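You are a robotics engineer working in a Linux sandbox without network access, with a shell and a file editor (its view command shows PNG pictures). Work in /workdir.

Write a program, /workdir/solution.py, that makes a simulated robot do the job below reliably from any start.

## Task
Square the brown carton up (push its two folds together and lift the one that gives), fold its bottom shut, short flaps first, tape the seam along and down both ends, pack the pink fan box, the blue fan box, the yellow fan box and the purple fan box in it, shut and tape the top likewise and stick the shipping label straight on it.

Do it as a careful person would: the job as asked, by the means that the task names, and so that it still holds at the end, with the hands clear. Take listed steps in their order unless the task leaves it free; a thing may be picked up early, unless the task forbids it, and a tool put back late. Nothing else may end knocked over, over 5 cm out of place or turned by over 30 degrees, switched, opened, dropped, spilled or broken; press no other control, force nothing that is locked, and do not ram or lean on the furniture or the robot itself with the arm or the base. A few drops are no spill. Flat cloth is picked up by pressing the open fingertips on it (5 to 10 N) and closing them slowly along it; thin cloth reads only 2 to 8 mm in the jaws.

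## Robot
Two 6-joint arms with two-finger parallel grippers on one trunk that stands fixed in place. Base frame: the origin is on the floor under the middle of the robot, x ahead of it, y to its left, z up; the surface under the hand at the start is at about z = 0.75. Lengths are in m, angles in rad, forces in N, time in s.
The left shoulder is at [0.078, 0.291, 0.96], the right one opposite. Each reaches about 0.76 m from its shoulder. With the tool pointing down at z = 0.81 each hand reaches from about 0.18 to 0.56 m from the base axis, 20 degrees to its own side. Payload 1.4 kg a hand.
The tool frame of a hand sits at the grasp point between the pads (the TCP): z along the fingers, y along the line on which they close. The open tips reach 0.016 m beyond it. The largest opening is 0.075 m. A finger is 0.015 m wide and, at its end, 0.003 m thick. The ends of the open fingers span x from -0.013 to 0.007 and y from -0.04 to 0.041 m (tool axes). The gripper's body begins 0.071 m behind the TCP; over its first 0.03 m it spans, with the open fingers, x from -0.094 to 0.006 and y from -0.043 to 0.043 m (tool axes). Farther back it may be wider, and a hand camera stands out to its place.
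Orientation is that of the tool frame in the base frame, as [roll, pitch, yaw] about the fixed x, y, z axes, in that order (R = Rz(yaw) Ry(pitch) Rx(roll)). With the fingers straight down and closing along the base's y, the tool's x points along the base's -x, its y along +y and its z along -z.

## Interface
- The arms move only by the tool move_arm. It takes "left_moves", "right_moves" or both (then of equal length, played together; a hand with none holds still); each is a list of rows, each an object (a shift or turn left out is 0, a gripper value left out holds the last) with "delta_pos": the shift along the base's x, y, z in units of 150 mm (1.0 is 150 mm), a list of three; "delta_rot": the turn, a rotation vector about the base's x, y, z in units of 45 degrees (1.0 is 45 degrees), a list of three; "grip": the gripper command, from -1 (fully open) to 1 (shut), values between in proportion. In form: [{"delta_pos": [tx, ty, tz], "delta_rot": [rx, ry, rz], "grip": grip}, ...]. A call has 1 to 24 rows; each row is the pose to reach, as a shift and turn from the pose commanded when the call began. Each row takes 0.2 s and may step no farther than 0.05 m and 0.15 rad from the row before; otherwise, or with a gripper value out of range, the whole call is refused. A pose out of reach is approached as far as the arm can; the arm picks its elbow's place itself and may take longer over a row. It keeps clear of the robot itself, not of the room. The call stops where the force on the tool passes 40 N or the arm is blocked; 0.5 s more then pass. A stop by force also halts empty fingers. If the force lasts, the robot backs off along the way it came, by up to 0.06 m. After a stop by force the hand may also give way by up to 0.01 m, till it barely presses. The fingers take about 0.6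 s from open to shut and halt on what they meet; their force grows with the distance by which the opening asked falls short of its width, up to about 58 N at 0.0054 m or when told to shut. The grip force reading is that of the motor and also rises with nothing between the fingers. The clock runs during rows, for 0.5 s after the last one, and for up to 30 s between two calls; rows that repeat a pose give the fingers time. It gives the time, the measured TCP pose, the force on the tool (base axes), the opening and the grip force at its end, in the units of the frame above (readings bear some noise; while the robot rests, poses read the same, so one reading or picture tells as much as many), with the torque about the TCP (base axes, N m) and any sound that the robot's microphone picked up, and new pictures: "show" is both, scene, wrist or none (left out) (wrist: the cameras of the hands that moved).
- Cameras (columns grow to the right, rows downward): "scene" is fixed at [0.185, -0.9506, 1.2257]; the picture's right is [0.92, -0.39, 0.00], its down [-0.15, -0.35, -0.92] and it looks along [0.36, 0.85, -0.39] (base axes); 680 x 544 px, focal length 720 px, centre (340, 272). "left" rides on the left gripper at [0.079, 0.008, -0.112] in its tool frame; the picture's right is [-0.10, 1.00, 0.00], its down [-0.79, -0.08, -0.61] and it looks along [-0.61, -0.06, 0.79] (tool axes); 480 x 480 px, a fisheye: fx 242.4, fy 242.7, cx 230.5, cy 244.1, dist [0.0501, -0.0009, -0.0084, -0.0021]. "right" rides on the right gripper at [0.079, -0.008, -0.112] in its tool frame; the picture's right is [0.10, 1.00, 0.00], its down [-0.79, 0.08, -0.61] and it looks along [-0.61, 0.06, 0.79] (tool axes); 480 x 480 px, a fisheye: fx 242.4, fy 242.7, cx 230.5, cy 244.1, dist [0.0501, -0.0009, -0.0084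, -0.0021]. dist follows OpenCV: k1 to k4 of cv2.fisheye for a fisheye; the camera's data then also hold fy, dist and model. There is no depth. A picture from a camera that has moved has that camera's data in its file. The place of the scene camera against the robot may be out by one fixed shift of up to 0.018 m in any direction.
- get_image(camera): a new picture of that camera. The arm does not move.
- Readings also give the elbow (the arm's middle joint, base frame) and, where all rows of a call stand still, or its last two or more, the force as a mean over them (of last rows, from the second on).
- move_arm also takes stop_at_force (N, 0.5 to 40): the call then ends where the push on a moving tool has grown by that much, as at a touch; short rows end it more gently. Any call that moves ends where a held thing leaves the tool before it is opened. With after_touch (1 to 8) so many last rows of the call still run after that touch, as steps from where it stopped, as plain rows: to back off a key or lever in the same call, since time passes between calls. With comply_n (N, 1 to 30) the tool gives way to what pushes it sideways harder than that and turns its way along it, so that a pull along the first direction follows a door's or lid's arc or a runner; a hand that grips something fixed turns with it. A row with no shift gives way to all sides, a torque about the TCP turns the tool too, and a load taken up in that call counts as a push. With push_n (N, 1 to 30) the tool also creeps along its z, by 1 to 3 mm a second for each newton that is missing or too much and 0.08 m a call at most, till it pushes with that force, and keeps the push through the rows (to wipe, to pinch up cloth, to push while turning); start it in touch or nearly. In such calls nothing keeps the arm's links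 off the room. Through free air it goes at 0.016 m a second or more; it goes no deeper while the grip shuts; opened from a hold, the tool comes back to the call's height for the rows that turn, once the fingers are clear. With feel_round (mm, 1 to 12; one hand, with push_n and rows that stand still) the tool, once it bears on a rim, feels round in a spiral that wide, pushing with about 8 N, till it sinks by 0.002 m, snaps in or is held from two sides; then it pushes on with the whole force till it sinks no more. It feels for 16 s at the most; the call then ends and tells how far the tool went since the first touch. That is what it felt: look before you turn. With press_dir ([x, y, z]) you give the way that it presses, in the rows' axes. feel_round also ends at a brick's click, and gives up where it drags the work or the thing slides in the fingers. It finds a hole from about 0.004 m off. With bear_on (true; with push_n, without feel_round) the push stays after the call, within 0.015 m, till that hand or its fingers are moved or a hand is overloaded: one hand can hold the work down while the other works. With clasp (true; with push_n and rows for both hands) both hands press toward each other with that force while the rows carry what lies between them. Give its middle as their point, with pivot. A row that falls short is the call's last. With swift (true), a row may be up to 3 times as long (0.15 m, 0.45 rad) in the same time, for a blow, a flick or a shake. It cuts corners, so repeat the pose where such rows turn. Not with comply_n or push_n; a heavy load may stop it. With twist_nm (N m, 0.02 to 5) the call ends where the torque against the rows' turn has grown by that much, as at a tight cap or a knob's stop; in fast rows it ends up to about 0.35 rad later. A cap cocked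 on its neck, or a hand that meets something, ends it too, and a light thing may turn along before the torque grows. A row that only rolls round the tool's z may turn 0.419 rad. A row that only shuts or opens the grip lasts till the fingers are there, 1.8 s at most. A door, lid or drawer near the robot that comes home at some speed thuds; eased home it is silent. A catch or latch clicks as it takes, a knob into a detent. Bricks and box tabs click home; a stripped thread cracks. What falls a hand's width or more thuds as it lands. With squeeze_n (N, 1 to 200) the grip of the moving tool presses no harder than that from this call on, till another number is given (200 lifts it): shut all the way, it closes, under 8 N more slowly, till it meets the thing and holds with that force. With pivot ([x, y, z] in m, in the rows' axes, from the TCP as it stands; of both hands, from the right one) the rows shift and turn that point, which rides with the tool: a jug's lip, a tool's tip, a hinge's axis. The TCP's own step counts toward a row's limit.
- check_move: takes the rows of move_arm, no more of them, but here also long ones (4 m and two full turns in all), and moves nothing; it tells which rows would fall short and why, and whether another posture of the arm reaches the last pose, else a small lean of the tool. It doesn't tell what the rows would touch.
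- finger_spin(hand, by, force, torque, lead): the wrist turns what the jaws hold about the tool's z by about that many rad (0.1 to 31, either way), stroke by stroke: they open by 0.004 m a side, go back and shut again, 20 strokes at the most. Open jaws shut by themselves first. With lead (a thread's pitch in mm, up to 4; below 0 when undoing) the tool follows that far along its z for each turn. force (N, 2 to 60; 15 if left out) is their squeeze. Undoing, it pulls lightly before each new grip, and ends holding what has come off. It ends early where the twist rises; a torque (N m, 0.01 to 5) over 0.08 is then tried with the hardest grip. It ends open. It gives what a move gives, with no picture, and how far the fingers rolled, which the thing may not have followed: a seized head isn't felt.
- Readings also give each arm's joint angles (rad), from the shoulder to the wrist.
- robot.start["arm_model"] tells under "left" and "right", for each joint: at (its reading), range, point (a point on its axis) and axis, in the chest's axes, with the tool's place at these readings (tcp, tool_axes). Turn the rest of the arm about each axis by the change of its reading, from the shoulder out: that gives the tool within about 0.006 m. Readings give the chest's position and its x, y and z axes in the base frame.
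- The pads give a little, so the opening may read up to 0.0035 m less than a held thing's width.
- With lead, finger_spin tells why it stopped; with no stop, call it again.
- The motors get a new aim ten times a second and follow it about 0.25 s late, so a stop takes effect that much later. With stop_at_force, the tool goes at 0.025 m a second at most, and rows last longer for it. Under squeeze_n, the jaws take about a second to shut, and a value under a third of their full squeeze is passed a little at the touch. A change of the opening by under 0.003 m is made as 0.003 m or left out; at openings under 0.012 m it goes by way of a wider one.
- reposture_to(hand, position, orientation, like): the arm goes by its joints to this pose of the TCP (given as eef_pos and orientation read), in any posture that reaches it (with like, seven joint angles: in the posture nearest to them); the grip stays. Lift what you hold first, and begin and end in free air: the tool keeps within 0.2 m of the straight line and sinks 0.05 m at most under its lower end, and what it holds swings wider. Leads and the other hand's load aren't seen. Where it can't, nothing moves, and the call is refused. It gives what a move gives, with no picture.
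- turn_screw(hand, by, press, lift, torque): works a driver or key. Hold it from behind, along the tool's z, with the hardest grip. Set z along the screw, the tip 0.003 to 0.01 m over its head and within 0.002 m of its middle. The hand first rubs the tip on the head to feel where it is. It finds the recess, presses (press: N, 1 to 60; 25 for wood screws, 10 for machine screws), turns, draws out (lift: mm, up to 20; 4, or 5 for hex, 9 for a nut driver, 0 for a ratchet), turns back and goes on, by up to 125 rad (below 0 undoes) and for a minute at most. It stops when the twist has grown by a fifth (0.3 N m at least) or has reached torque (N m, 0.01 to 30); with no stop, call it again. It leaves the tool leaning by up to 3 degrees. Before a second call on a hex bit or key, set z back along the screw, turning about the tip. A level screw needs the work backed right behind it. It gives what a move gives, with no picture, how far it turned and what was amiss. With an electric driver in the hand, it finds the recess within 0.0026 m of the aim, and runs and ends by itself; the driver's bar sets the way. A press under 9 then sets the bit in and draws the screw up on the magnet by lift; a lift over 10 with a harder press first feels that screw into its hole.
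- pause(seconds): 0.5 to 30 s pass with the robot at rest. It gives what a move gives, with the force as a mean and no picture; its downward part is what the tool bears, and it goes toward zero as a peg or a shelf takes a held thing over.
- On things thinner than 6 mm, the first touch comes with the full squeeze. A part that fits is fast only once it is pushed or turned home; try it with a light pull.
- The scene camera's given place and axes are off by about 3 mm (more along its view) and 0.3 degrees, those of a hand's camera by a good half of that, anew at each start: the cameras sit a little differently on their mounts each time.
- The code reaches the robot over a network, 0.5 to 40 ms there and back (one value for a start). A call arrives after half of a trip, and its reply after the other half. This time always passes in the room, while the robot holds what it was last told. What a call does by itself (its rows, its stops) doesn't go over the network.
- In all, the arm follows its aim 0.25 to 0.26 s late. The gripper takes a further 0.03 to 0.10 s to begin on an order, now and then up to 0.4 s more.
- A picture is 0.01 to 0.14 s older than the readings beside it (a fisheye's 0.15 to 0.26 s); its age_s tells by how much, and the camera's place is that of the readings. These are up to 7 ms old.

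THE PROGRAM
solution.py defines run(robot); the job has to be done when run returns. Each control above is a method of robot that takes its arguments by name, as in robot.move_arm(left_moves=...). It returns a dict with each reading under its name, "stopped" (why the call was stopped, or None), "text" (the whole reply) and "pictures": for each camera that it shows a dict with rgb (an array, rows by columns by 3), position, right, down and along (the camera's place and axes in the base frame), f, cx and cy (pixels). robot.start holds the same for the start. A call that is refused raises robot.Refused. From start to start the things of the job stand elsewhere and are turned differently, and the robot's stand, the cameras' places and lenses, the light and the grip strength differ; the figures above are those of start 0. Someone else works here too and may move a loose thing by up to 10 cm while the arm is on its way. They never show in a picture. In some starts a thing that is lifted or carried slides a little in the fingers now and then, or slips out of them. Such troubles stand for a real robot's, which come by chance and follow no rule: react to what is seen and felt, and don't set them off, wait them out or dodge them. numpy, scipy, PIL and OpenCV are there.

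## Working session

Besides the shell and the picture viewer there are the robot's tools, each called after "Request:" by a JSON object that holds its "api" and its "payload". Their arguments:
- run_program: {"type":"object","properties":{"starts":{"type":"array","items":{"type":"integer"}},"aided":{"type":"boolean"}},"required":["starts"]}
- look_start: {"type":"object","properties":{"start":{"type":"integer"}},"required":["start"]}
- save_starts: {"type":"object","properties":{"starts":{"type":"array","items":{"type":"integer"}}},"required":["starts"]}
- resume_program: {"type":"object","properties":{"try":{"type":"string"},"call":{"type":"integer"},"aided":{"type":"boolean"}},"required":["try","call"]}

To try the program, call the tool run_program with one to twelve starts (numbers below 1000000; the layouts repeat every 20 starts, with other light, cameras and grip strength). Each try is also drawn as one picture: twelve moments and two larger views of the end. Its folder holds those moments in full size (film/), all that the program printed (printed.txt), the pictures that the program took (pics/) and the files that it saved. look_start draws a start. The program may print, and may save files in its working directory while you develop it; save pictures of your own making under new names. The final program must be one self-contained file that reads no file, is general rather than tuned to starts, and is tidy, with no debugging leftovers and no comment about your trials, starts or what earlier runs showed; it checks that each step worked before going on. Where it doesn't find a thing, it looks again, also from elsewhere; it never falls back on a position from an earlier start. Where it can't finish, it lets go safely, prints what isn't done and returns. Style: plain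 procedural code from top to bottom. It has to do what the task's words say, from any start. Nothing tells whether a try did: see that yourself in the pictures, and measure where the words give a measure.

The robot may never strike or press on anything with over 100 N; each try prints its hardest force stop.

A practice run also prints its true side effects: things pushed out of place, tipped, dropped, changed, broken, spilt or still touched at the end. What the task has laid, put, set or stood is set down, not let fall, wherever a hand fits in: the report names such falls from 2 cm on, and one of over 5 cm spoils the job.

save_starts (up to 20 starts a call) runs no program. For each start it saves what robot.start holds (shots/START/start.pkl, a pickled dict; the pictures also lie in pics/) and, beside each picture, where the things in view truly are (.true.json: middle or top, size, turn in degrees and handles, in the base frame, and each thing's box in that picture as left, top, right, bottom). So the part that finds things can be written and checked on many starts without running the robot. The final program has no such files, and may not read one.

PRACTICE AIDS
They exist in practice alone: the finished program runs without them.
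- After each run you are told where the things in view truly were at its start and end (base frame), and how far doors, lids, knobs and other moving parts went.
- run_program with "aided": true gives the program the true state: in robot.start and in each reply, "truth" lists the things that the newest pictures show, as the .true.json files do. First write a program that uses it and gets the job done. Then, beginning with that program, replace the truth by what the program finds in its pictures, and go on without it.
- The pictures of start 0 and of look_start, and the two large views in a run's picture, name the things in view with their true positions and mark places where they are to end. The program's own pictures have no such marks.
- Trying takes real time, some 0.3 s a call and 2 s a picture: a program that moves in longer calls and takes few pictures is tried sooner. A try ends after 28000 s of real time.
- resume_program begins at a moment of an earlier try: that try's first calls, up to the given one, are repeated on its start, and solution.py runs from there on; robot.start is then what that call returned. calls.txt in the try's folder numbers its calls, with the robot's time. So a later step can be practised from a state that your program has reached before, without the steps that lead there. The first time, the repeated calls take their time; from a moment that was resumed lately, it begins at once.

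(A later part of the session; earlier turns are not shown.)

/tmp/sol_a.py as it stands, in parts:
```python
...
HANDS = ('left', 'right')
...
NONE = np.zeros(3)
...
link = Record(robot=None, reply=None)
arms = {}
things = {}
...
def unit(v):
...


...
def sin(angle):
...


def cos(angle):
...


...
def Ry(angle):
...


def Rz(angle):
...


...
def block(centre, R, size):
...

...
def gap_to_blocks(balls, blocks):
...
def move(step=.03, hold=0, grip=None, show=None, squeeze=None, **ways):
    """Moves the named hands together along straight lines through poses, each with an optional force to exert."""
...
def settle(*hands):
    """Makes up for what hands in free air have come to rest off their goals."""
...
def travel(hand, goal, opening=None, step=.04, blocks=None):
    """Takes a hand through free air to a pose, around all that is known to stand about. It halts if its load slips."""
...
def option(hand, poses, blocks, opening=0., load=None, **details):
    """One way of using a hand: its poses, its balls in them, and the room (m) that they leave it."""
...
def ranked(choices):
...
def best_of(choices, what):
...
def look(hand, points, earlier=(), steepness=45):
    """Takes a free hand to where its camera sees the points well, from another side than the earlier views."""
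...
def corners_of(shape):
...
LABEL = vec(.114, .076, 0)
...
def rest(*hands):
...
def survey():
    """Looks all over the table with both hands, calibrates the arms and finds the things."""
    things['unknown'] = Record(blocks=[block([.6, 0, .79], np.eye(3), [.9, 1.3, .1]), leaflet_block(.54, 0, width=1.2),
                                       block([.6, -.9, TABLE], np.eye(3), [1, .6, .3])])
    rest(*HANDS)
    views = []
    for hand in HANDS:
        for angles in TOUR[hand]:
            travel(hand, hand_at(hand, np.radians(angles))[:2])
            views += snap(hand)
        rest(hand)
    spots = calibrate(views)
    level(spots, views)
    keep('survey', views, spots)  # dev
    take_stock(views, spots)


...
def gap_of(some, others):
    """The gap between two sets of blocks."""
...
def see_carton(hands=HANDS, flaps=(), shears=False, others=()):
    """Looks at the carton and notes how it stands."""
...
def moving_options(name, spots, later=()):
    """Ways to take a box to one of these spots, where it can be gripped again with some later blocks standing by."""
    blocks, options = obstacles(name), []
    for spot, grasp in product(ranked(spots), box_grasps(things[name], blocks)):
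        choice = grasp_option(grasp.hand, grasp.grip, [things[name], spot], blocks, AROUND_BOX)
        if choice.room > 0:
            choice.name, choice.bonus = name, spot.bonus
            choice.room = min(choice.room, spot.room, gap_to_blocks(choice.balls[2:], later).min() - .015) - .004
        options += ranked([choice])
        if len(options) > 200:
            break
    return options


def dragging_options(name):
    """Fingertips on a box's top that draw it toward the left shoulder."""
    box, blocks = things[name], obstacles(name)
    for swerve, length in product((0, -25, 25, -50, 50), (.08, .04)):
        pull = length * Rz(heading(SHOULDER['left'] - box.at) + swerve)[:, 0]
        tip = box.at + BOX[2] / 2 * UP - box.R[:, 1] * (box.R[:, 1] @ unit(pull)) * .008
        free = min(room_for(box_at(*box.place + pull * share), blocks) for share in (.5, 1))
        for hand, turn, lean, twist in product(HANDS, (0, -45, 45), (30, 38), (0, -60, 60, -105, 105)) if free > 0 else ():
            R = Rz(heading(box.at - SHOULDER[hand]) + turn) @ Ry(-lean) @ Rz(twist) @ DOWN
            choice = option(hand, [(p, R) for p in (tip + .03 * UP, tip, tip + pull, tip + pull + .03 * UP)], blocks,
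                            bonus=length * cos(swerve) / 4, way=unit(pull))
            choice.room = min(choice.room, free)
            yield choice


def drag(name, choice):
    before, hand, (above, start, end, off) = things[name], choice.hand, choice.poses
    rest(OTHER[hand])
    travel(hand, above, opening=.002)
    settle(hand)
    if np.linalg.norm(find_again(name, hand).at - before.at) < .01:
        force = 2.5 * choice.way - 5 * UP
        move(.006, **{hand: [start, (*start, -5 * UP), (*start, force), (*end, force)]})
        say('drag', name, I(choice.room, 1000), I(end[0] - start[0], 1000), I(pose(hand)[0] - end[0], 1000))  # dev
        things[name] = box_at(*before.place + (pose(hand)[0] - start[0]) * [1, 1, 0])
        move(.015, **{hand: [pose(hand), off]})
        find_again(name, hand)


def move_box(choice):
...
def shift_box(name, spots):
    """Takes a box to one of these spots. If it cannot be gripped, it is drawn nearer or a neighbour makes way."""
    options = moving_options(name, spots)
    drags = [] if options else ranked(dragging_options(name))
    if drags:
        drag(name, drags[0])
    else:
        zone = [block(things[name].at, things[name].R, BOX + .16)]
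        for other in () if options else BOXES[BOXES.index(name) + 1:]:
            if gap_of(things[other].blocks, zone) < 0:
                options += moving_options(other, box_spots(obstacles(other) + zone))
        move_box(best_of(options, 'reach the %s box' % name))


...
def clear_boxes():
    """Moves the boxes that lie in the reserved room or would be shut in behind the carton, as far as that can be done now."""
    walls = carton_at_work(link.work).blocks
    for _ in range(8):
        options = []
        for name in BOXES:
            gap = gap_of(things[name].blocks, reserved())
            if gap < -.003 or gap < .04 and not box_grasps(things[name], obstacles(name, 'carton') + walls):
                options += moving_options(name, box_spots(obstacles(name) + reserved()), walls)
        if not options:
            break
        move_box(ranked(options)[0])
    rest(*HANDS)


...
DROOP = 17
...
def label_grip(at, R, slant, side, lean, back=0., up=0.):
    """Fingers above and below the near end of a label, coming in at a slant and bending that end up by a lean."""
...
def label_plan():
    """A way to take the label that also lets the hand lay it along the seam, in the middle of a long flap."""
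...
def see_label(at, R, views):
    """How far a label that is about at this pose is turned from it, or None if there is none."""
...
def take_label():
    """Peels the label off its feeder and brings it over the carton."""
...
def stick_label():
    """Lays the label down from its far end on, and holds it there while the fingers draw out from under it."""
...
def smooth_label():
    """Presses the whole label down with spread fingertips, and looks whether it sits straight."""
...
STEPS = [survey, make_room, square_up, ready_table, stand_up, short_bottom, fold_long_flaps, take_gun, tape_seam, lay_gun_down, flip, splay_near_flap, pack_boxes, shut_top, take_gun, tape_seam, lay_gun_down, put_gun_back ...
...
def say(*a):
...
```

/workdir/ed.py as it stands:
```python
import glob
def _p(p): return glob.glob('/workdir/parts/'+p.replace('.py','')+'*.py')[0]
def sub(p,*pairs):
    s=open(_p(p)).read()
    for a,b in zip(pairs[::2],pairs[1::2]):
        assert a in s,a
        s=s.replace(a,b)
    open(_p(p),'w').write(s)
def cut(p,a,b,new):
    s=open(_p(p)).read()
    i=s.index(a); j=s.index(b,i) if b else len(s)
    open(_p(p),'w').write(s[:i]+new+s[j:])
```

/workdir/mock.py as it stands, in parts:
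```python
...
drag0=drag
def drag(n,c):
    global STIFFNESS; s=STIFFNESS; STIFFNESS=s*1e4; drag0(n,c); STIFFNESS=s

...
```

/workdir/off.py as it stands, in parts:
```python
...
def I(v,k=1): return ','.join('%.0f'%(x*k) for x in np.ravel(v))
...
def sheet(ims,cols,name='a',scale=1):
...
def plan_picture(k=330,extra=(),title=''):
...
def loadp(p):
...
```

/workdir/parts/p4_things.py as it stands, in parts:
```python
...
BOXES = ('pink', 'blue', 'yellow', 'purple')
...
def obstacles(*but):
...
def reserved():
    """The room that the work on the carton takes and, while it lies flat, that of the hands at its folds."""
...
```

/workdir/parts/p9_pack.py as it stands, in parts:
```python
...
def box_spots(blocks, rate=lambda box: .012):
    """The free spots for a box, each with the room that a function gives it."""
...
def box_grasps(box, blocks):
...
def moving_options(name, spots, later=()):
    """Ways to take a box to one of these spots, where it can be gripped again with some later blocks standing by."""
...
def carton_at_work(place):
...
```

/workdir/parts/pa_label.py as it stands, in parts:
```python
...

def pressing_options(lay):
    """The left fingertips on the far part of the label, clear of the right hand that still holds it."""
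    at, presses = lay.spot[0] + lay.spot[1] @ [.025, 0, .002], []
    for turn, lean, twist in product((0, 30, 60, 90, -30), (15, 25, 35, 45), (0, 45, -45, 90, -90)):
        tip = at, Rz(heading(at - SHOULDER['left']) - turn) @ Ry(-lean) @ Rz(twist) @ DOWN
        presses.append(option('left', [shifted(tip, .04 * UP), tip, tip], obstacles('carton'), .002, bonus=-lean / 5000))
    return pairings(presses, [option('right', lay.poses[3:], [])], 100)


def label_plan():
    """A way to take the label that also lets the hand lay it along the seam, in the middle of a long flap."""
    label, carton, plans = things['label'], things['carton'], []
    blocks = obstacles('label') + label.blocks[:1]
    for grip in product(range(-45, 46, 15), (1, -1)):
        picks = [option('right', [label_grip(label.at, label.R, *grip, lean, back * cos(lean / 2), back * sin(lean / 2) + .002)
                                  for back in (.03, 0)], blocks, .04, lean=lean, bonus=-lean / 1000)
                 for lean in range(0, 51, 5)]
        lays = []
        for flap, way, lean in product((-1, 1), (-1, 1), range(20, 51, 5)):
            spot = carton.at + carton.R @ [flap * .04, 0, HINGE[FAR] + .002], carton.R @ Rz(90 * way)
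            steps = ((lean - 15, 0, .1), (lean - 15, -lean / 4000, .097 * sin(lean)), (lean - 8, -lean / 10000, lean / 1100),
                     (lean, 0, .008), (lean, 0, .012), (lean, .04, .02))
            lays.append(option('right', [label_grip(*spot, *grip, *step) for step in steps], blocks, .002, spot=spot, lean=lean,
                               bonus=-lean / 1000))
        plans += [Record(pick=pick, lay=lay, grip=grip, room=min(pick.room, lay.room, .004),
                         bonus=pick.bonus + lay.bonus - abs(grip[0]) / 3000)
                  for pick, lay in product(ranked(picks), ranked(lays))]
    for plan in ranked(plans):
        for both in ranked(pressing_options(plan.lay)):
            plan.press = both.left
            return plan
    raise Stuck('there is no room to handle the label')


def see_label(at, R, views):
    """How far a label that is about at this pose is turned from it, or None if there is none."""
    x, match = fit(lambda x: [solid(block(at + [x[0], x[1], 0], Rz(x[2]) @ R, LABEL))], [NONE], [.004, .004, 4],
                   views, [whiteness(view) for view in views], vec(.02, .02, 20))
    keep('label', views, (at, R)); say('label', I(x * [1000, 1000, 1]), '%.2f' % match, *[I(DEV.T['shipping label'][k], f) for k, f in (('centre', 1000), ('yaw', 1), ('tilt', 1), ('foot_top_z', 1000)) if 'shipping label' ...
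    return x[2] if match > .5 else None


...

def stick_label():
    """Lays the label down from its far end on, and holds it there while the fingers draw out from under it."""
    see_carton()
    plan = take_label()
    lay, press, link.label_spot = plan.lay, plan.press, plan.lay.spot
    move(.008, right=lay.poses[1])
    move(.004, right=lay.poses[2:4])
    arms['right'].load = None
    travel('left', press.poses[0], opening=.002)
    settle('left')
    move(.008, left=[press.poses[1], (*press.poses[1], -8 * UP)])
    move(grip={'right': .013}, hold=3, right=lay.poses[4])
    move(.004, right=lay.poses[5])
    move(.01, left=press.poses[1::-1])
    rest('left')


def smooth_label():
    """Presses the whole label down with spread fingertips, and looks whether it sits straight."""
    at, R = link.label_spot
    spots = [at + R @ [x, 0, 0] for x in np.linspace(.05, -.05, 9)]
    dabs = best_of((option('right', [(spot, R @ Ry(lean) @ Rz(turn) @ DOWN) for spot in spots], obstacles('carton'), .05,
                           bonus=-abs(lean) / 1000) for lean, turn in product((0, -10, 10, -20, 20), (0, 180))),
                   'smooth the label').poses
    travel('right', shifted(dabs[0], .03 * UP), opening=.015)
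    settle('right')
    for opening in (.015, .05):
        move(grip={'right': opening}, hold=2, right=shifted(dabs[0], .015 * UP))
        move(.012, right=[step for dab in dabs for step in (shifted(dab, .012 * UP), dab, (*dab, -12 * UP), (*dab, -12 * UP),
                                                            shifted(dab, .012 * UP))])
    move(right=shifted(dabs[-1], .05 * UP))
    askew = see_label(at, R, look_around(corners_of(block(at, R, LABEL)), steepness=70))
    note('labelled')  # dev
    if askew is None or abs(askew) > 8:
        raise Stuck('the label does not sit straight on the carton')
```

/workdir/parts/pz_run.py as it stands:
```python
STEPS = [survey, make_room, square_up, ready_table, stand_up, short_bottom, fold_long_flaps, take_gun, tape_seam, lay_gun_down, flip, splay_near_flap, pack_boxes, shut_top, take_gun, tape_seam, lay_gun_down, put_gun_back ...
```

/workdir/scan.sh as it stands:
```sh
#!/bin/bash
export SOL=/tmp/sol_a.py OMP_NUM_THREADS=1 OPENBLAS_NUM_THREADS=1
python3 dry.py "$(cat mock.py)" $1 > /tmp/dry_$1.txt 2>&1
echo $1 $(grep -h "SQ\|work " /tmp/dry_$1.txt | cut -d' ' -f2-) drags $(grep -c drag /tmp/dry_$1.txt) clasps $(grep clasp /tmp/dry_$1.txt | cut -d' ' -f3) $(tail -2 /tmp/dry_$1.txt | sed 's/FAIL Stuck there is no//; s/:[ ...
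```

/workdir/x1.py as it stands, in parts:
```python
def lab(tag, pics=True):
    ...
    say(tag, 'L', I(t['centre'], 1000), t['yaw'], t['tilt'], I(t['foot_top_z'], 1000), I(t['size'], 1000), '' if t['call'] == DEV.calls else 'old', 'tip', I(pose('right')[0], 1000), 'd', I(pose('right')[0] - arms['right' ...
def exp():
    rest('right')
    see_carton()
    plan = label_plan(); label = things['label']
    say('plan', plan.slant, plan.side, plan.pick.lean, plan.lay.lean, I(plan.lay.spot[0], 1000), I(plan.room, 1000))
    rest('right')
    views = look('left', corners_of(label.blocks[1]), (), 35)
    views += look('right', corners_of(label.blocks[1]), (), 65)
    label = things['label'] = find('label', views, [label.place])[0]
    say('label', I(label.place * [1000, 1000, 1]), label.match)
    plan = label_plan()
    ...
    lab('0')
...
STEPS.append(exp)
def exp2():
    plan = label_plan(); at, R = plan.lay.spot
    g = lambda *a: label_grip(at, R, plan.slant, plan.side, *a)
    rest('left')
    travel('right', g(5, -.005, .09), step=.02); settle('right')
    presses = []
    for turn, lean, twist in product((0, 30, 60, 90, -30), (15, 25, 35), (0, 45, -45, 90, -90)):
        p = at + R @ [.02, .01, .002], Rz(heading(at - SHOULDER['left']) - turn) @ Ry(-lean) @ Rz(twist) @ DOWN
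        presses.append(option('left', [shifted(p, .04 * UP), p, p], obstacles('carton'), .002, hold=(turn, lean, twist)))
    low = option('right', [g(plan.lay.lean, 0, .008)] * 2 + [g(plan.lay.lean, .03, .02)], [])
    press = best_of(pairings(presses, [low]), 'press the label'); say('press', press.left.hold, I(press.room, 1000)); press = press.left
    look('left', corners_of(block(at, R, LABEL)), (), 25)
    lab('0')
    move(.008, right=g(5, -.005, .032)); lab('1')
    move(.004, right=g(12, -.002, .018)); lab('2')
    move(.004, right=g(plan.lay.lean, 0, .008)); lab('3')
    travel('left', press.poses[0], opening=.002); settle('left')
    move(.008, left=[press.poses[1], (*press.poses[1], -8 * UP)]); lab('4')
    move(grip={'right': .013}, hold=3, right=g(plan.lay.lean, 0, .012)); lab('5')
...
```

```bash
cd /workdir; grep -h "down [pby]" /tmp/dry_12.txt; grep -h "down [pby]\|SQ" /tmp/dry_1.txt | head -4;  python3 - <<'E'
from off import *
loadp('/tmp/dry12_c_3.pkl'); walls=carton_at_work(link.work).blocks
for n in BOXES: 
    sp=box_spots(obstacles(n) + reserved())
    print(n,len(box_grasps(things[n],obstacles(n))),len(sp),len(moving_options(n,sp)),len(moving_options(n,sp,walls)),sorted({I(s.place[:2],100) for s in sp}))
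a=plan_picture(400,reserved()); loadp('/tmp/dry1_c_2.pkl'); sheet([a,plan_picture(400,reserved())],2)
loadp('/tmp/end_16.pkl'); label,carton=things['label'],things['carton']
for grip in product(range(-45, 46, 15), (1, -1)):
    lays=[]
    for flap,way in product((-1,1),(1,-1)):
        spot=carton.at+carton.R@[flap*.04,0,.053],carton.R@Rz(90*way)
        ok=[lean for lean in range(20,61,5) if option('right',[label_grip(*spot,*grip,*s) for s in ((lean-15,0,.1),(lean-15,0,.097*sin(lean)),(lean,0,.008),(lean,.04,.02))],obstacles(),.002).room>0]
        if ok: lays.append('%s%s%d'%('NF'[flap>0],'-+'[way>0],ok[0]))
    print(grip,I([option('right', [label_grip(label.at, label.R, *grip, lean, back * cos(lean / 2), back * sin(lean / 2) + .002) for back in (.03, 0)], obstacles('label') + label.blocks[:1], .04).room for lean in range(0,61,10)],1000),lays)
E
```

```text
#55 down pink 545,150,60 -0,4,4 -1,1,-2
#49 SQ 1
#238 down pink 345,100,240 0,-1,1 0,0,0
#277 down yellow 245,150,270 1,-1,1 0,0,0
#304 down purple 270,125,60 1,-1,1 0,0,0
pink 4 174 51 44 ['22,10', '22,7', '24,10', '24,7', '27,10', '27,7', '30,10', '32,10', '34,22', '49,10', '49,2', '49,5', '49,7', '52,-0', '52,-3', '52,10', '52,12', '52,2', '52,5', '52,7', '54,-0', '54,-3', '54,10', '54,12', '54,15', '54,17', '54,2', '54,22', '54,5', '54,7', '57,-0', '57,-3', '57,10', '57,12', '57,15', '57,17', '57,2', '57,20', '57,22', '57,5', '57,7', '59,22']
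blue 1 386 109 109 ['22,10', '22,12', '22,15', '22,17', '22,20', '22,22', '22,7', '24,10', '24,12', '24,15', '24,17', '24,20', '24,22', '24,7', '27,10', '27,12', '27,15', '27,17', '27,20', '27,22', '27,7', '30,10', '30,12', '30,15', '30,17', '30,20', '30,22', '32,10', '32,12', '32,15', '32,17', '32,20', '32,22', '34,12', '34,15', '34,17', '34,20', '34,22', '37,20', '37,22', '39,22', '49,2', '52,-0', '52,-3', '52,2', '52,5', '54,-0', '54,-3', '54,2', '57,-0', '57,-3']
yellow 3 54 0 0 ['22,10', '22,7', '24,10', '24,7', '27,10', '27,7', '30,10', '32,10', '34,22', '49,2', '52,-0', '52,-3', '52,2', '52,5', '54,-0', '54,-3', '54,2', '57,-0', '57,-3']
purple 4 246 150 149 ['22,10', '22,7', '24,10', '24,7', '27,10', '27,7', '30,10', '32,10', '34,10', '34,22', '37,10', '37,12', '37,15', '37,17', '37,20', '37,22', '39,10', '39,12', '39,15', '39,17', '39,20', '39,22', '42,10', '42,12', '42,15', '42,17', '42,20', '42,22', '44,12', '44,15', '44,17', '44,20', '44,22', '47,15', '47,17', '47,20', '47,22', '47,7', '49,2', '49,20', '49,22', '52,-0', '52,-3', '52,2', '52,5', '54,-0', '54,-3', '54,2', '57,-0', '57,-3']
(-45, 1) -62,-32,-23,-24,-23,-19,-16 ['N+45', 'F+35']
(-45, -1) -50,-24,-29,-17,-7,3,6 []
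(-30, 1) -51,-15,-20,-11,-1,9,10 ['N+60', 'F+55']
(-30, -1) -60,-27,-7,6,15,10,6 []
(-15, 1) -33,-7,-1,13,17,14,11 []
(-15, -1) -57,-17,15,13,4,-2,-6 []
(0, 1) -10,-7,7,20,18,15,13 []
(0, -1) -44,-7,7,-7,-17,-22,-23 ['N-40', 'F-45']
(15, 1) -14,-8,7,18,16,14,10 []
(15, -1) -24,-8,-30,-45,-50,-50,-47 ['N-25', 'F-20']
(30, 1) -265,-4,7,14,-2,-21,-43 []
(30, -1) -317,-136,-122,-111,-100,-89,-78 ['N-25', 'F-20']
(45, 1) -263,-123,-104,-97,-99,-107,-119 []
(45, -1) -267,-106,-72,-107,-133,-134,-115 ['N-50', 'F-25']
```

View /workdir/pics/a.png

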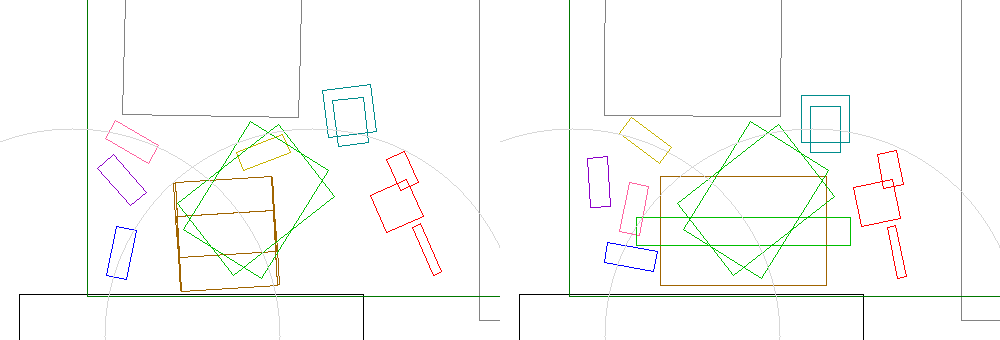

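```bash
cd /workdir; pkill xargs; pkill -f dry.py; python3 - <<'E'
from ed import *
sub('p9_pack','''            choice.name, choice.bonus = name, spot.bonus
            choice.room = min(choice.room, spot.room, gap_to_blocks(choice.balls[2:], later).min() - .015) - .004
''','''            choice.name, choice.room = name, min(choice.room, spot.room) - .004
            choice.bonus = spot.bonus - .02 * (gap_to_blocks(choice.balls[2:], later).min() < .015)
''','where it can be gripped again with some later blocks standing by','best to one where some later blocks leave room to grip it again',
'''bonus=length * cos(swerve) / 4, way=unit(pull))''','''name=name, bonus=length * cos(swerve) / 4, way=unit(pull))''',
'''def drag(name, choice):
    before, hand, (above, start, end, off) = things[name], choice.hand, choice.poses
''','''def drag(choice):
    name, hand, (above, start, end, off) = choice.name, choice.hand, choice.poses
    before = things[name]
''','drag(name, drags[0])','drag(drags[0])')
cut('p9_pack','''    for _ in range(8):
        options = []''','    rest(*HANDS)','''    for _ in range(10):
        gaps = {name: gap_of(things[name].blocks, reserved()) for name in BOXES}
        options = ranked(choice for name, gap in gaps.items()
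                         if gap < -.003 or gap < .04 and not box_grasps(things[name], obstacles(name, 'carton') + walls)
                         for choice in moving_options(name, box_spots(obstacles(name) + reserved()), walls))
        drags = ranked(choice for name, gap in gaps.items() if gap < -.025 and not options
                       for choice in dragging_options(name) if choice.way[1] > .5)
        if options:
            move_box(options[0])
        elif drags:
            drag(drags[0])
        else:
            break
''')
s=open('mock.py').read().replace('def drag(n,c):','def drag(c):').replace('drag0(n,c)','drag0(c)'); open('mock.py','w').write(s)
s=open('x1.py').read(); s=s[:s.index('def exp():')]+'''
def exp2():
    plan = label_plan(); lay = plan.lay
    say('plan', plan.grip, plan.pick.lean, plan.lay.lean)
    rest('left')
    travel('right', lay.poses[0], step=.02); settle('right')
    R = plan.lay.spot[1] @ Ry(plan.lay.lean - 15 + DROOP)
    at = plan.lay.poses[0][0] - R @ label_grip(NONE, np.eye(3), *plan.grip, 0)[0]
    see_label(at, R, look('left', corners_of(block(at, R, LABEL)), (), 55))
    move(.008, right=lay.poses[1])
    move(.004, right=lay.poses[2:4]); lab('0')
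    move(grip={'right': .013}, hold=3, right=lay.poses[4]); lab('1')
    move(.004, right=lay.poses[5]); lab('2')
    link.label_spot = lay.spot
    rest('left')
    smooth_label(); lab('3')
STEPS[18] = exp2
'''
open('x1.py','w').write(s)
E
./mk.py 19; cp solution.py /tmp/sol_a.py; (echo 12 1 0 2 3 4 5 6 7 8 9 10 11 13 14 15 17 18 19 | xargs -P2 -n1 ./scan.sh) > /tmp/scan.txt 2>&1 &
cd /workdir; sleep 1; ./mk.py 18 062_start3 18 x1.py
```

```text
resume 062_start3 call 678
```

Request:
{"api": "resume_program", "payload": {"try": "062_start3", "call": 678, "aided": true}}

```text
start 3: the program ran to its end; ended at 1443 s after 42 calls; force stops 0; side effects: none; picture: runs/064_start3/film.png
truly, at the start (base frame, m): brown carton middle [0.302, -0.025, 0.752], turned -81.0 degrees; pink fan box middle [0.255, 0.201, 0.77], turned -3.0 degrees; brown carton inside top [0.258, -0.032, 0.838], turned -81.0 degrees; blue fan box middle [0.261, 0.283, 0.77], turned -5.0 degrees; yellow fan box middle [0.488, 0.164, 0.77], turned -15.0 degrees; purple fan box middle [0.53, 0.025, 0.77], turned -88.0 degrees; shipping label middle [0.54, -0.253, 0.825], turned -91.0 degrees; brown carton left wall middle [0.297, 0.01, 0.759], turned to 2.0 degrees (shut 90.0, open 0.0); brown carton back wall middle [0.329, -0.192, 0.762], turned to 178.0 degrees (shut 90.0, open 0.0); brown carton front top flap middle [0.395, -0.01, 0.752], turned to 0.0 degrees (shut 90.0, open 0.0); brown carton left top flap middle [0.386, 0.024, 0.759], turned to 0.0 degrees (shut 90.0, open 0.0); brown carton back top flap middle [0.421, -0.178, 0.762], turned to 0.0 degrees (shut 90.0, open 0.0); brown carton front bottom flap middle [0.209, -0.039, 0.752], turned to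 0.0 degrees (shut 90.0, open 0.0); brown carton left bottom flap middle [0.208, -0.004, 0.759], turned to 0.0 degrees (shut 90.0, open 0.0); brown carton back bottom flap middle [0.236, -0.207, 0.762], turned to 0.0 degrees (shut 90.0, open 0.0); brown carton right wall middle [0.334, -0.227, 0.755], turned to 2.0 degrees (shut 90.0, open 0.0)
truly, at the end (base frame, m): brown carton middle [0.341, -0.148, 0.802], turned 134.0 degrees; shipping label middle [0.426, -0.057, 0.855], turned -136.0 degrees; brown carton back top flap middle [0.43, -0.053, 0.853], turned to 90.1 degrees (shut 90.0, open 0.0); brown carton left top flap middle [0.455, -0.143, 0.849], turned to 89.8 degrees (shut 90.0, open 0.0); brown carton front top flap middle [0.372, -0.118, 0.853], turned to 90.1 degrees (shut 90.0, open 0.0); brown carton right top flap middle [0.347, -0.028, 0.849], turned to 90.4 degrees (shut 90.0, open 0.0); brown carton back wall middle [0.461, -0.023, 0.802], turned to 92.1 degrees (shut 90.0, open 0.0); brown carton right wall middle [0.316, 0.002, 0.802], turned to 87.9 degrees (shut 90.0, open 0.0); brown carton left wall middle [0.486, -0.173, 0.802], turned to 87.9 degrees (shut 90.0, open 0.0); brown carton front bottom flap middle [0.372, -0.118, 0.752], turned to 90.0 degrees (shut 90.0, open 0.0); label feeder middle [0.566, -0.254, 0.787], turned -91.0 degrees; carton leaflet middle [0.696, 0.054, 0.883], turned -91.0 degrees; red tape gun middle [0.317, -0.441, 0.779], turned 30.0 degrees
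truly, parts that move: brown carton left wall turns from 90 (shut) to 0 (open) degrees: 2 at the start, 2 to 87.9 on the way, 87.9 at the end; brown carton back wall turns from 90 (shut) to 0 (open) degrees: 178 at the start, 92.1 to 178 on the way, 92.1 at the end; brown carton front top flap turns from 90 (shut) to 0 (open) degrees: 0 at the start, 0 to 90.2 on the way, 90.1 at the end; brown carton left top flap turns from 90 (shut) to 0 (open) degrees: 0 at the start, 0 to 90 on the way, 89.8 at the end; brown carton back top flap turns from 90 (shut) to 0 (open) degrees: 0 at the start, 0 to 90.2 on the way, 90.1 at the end; brown carton front bottom flap turns from 90 (shut) to 0 (open) degrees: 0 at the start, 0 to 90 on the way, 90 at the end; brown carton left bottom flap turns from 90 (shut) to 0 (open) degrees: 0 at the start, 0 to 0 on the way, 0 at the end; brown carton back bottom flap turns from 90 (shut) to 0 (open) degrees: 0 at the start, 0 to 0 on the way, 0 at the end
```

```bash
cd /workdir; R=runs/064_start3; cut -c1-170 $R/dev.txt; sleep 420; cat /tmp/scan.txt
```

```text
#678 == 18 exp2 t=1334
#678 plan (30, -1) 25 20
#686 label -1,0,1 0.90 426,-57,940 -137 22 922,957
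#690 0 L 427,-58,862 -136.0 2 854,869 76,114,0  tip 387,-34,864 d -2,-0,-0 F 1,-1,-1 j0.3
#693 1 L 426,-58,860 -136.0 0 854,866 76,114,0  tip 388,-35,867 d -1,-1,-1 F 1,-0,0 j13.3
#696 2 L 426,-57,855 -136.0 0 855,855 76,114,0  tip 361,-5,878 d -0,-0,2 F -0,-0,-1 j13.3
#718 label -2,0,-0 0.75 426,-57,855 -136 0 855,855
#718 labelled C 401,-85,802 y-136/0 up0  bb90 bt90 fb90 ft90 lb90 lt90 lw88 rb90 rt90 F -0,0,0 -0,0,-1
#720 3 L 426,-57,855 -136.0 0 855,855 76,114,0  tip 451,-80,1012 d 1,1,-6 F 0,-0,-1 j50.2
#720 END t=1443
1 work 40,-16,38 -16,6,105,70,21 SQ 11 drags 1 clasps 29 28 9 19 14 15 #463 END t=1083
12 work 40,-16,38 22,43,-75,72,24 SQ 13 drags 0 clasps 24 27 9 9 18 #645 END t=1296
0 work 40,-16,38 -23,67,52,118,38 SQ 8 drags 1 clasps 19 29 9 9 13 #458 END t=1065
2 work 37,-16,32 -20,55,182,237,77 SQ 11 drags 1 clasps 21 30 12 11 9 10 #471 END t=1085
3 work 39,-8,42 12,90,63,-24,-29 SQ 7 drags 0 clasps 9 26 13 9 16 #464 END t=1055
4 work 40,-16,38 -10,24,180,101,-15 SQ 29 drags 2 clasps 39 8 8 18 #448 END t=1034
5 work 42,-16,40 37,102,175,59,70 SQ 33 drags 4 clasps 28 8 8 29 #447 END t=1057
6 work 38,-16,35 13,92,69,108,-27 SQ 18 drags 0 clasps 23 31 12 13 12 9 #451 END t=1034
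7 work 40,-16,38 -5,109,135,63,45 SQ 31 drags 1 clasps 29 8 9 9 #449 END t=1031
8 work 40,-16,38 23,92,198,188,65 SQ 16 drags 0 clasps 18 19 6 2 17 13 #453 END t=1048
9 work 40,-16,38 64,26,115,237,-17 SQ 10 drags 0 clasps 15 36 9 15 14 18 #465 END t=1062
10 work 40,-16,38 19,39,104,141,40 SQ 25 drags 2 clasps 36 8 6 12 13 #450 END t=1042
11 work 40,-16,38 12,145,187,145,-19 SQ 8 drags 0 clasps 10 29 9 8 18 #446 END t=1043
13 work 40,-16,38 -20,81,-3,103,36 SQ 22 drags 1 clasps 30 29 9 8 18 #447 END t=1051
14 work 42,-16,40 4,89,146,65,-3 SQ 15 drags 3 clasps 32 7 11 17 #450 END t=1036
15 work 42,-16,40 -14,90,174,106,-16 SQ 30 drags 2 clasps 30 14 8 30 #450 END t=1050
17 work 40,-16,38 21,146,143,17,-26 SQ 18 drags 1 clasps 37 8 9 18 18 #458 END t=1063
18 work 42,-16,40 30,127,26,102,8 SQ 30 drags 0 clasps 34 14 8 30 #427 END t=982
19 work 40,-16,38 -23,73,-81,73,19 SQ 11 drags 0 clasps 28 42 9 9 15 #436 END t=1025
```

```bash
cd /workdir; grep -h "down [pby]\|==  *[1-4] " /tmp/dry_12.txt | cut -d' ' -f1-4 | tr '\n' ';'; python3 - <<'E'
from ed import *
cut('pa_label','def pressing_options','def label_plan','')
cut('pa_label','    for plan in ranked(plans):','\n\ndef see_label',"    return best_of(plans, 'handle the label')\n")
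sub('pa_label','return plan\n','return plan.lay\n')
cut('pa_label','def stick_label','    spots = [at','''def stick_label():
    """Lays the label down from its far end on, and draws the fingers out from under its near end."""
    see_carton()
    lay = take_label()
    move(.008, right=lay.poses[1])
    move(.004, right=lay.poses[2:4])
    arms['right'].load = None
    move(grip={'right': .013}, hold=3, right=lay.poses[4])
    move(.004, right=lay.poses[5])
    rest('left')
    smooth_label(*lay.spot)


def smooth_label(at, R):
    """Presses the whole label down with the fingertips, and looks whether it sits straight."""
''')
sub('pz_run',', smooth_label]',']')
E
```

```text
#47 == 1 make_room;#55 down pink 545,150,60;#67 down yellow 545,-0,90;#78 down yellow 545,-0,90;#89 down yellow 545,-0,90;#100 down yellow 545,-0,90;#111 down yellow 545,-0,90;#122 down yellow 545,-0,90;#133 down yellow 545,-0,90;#144 down yellow 545,-0,90;#155 down yellow 545,-0,90;#160 == 2 square_up;#162 == 3 ready_table;#170 down yellow 545,-0,90;#181 down yellow 545,-0,90;#192 down yellow 545,-0,90;#203 down yellow 545,-0,90;#214 down yellow 545,-0,90;#225 down yellow 545,-0,90;#236 down yellow 545,-0,90;#247 down yellow 545,-0,90;#258 down yellow 545,-0,90;#269 down yellow 545,-0,90;#274 == 4 stand_up;#438 down pink 245,50,270;#463 down blue 270,125,60;#487 down yellow 270,125,90;#514 down purple 270,125,60;
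```

```bash
cd /workdir; python3 - <<'E'
from ed import *
cut('p9_pack','''    walls = carton_at_work(link.work).blocks''','''        drags = ranked(choice for name, gap''','''    def shut_in(name):
        return name not in moved and not box_grasps(things[name], obstacles('carton', *BOXES[:BOXES.index(name) + 1]) + walls)

    walls, moved = carton_at_work(link.work).blocks, []
    for _ in range(10):
        gaps = {name: gap_of(things[name].blocks, reserved()) for name in BOXES}
        options = ranked(choice for name, gap in gaps.items() if gap < -.003 or gap < .04 and shut_in(name)
                         for choice in moving_options(name, box_spots(obstacles(name) + reserved()), walls))
''')
sub('p9_pack','''            move_box(options[0])
''','''            move_box(options[0])
            moved.append(options[0].name)
''')
E
./mk.py 18; cp solution.py /tmp/sol_a.py; echo 12 16 | xargs -P2 -n1 ./scan.sh; cp -r parts /tmp/parts_064
```

```text
12 work 40,-16,38 22,43,-75,72,24 SQ 13 drags 0 clasps 24 27 9 9 18 #444 END t=1048
16 work 37,-16,32 71,49,-12,77,-7 SQ 9 drags 0 clasps 14 9 12 14 18 18 #442 END t=997
```

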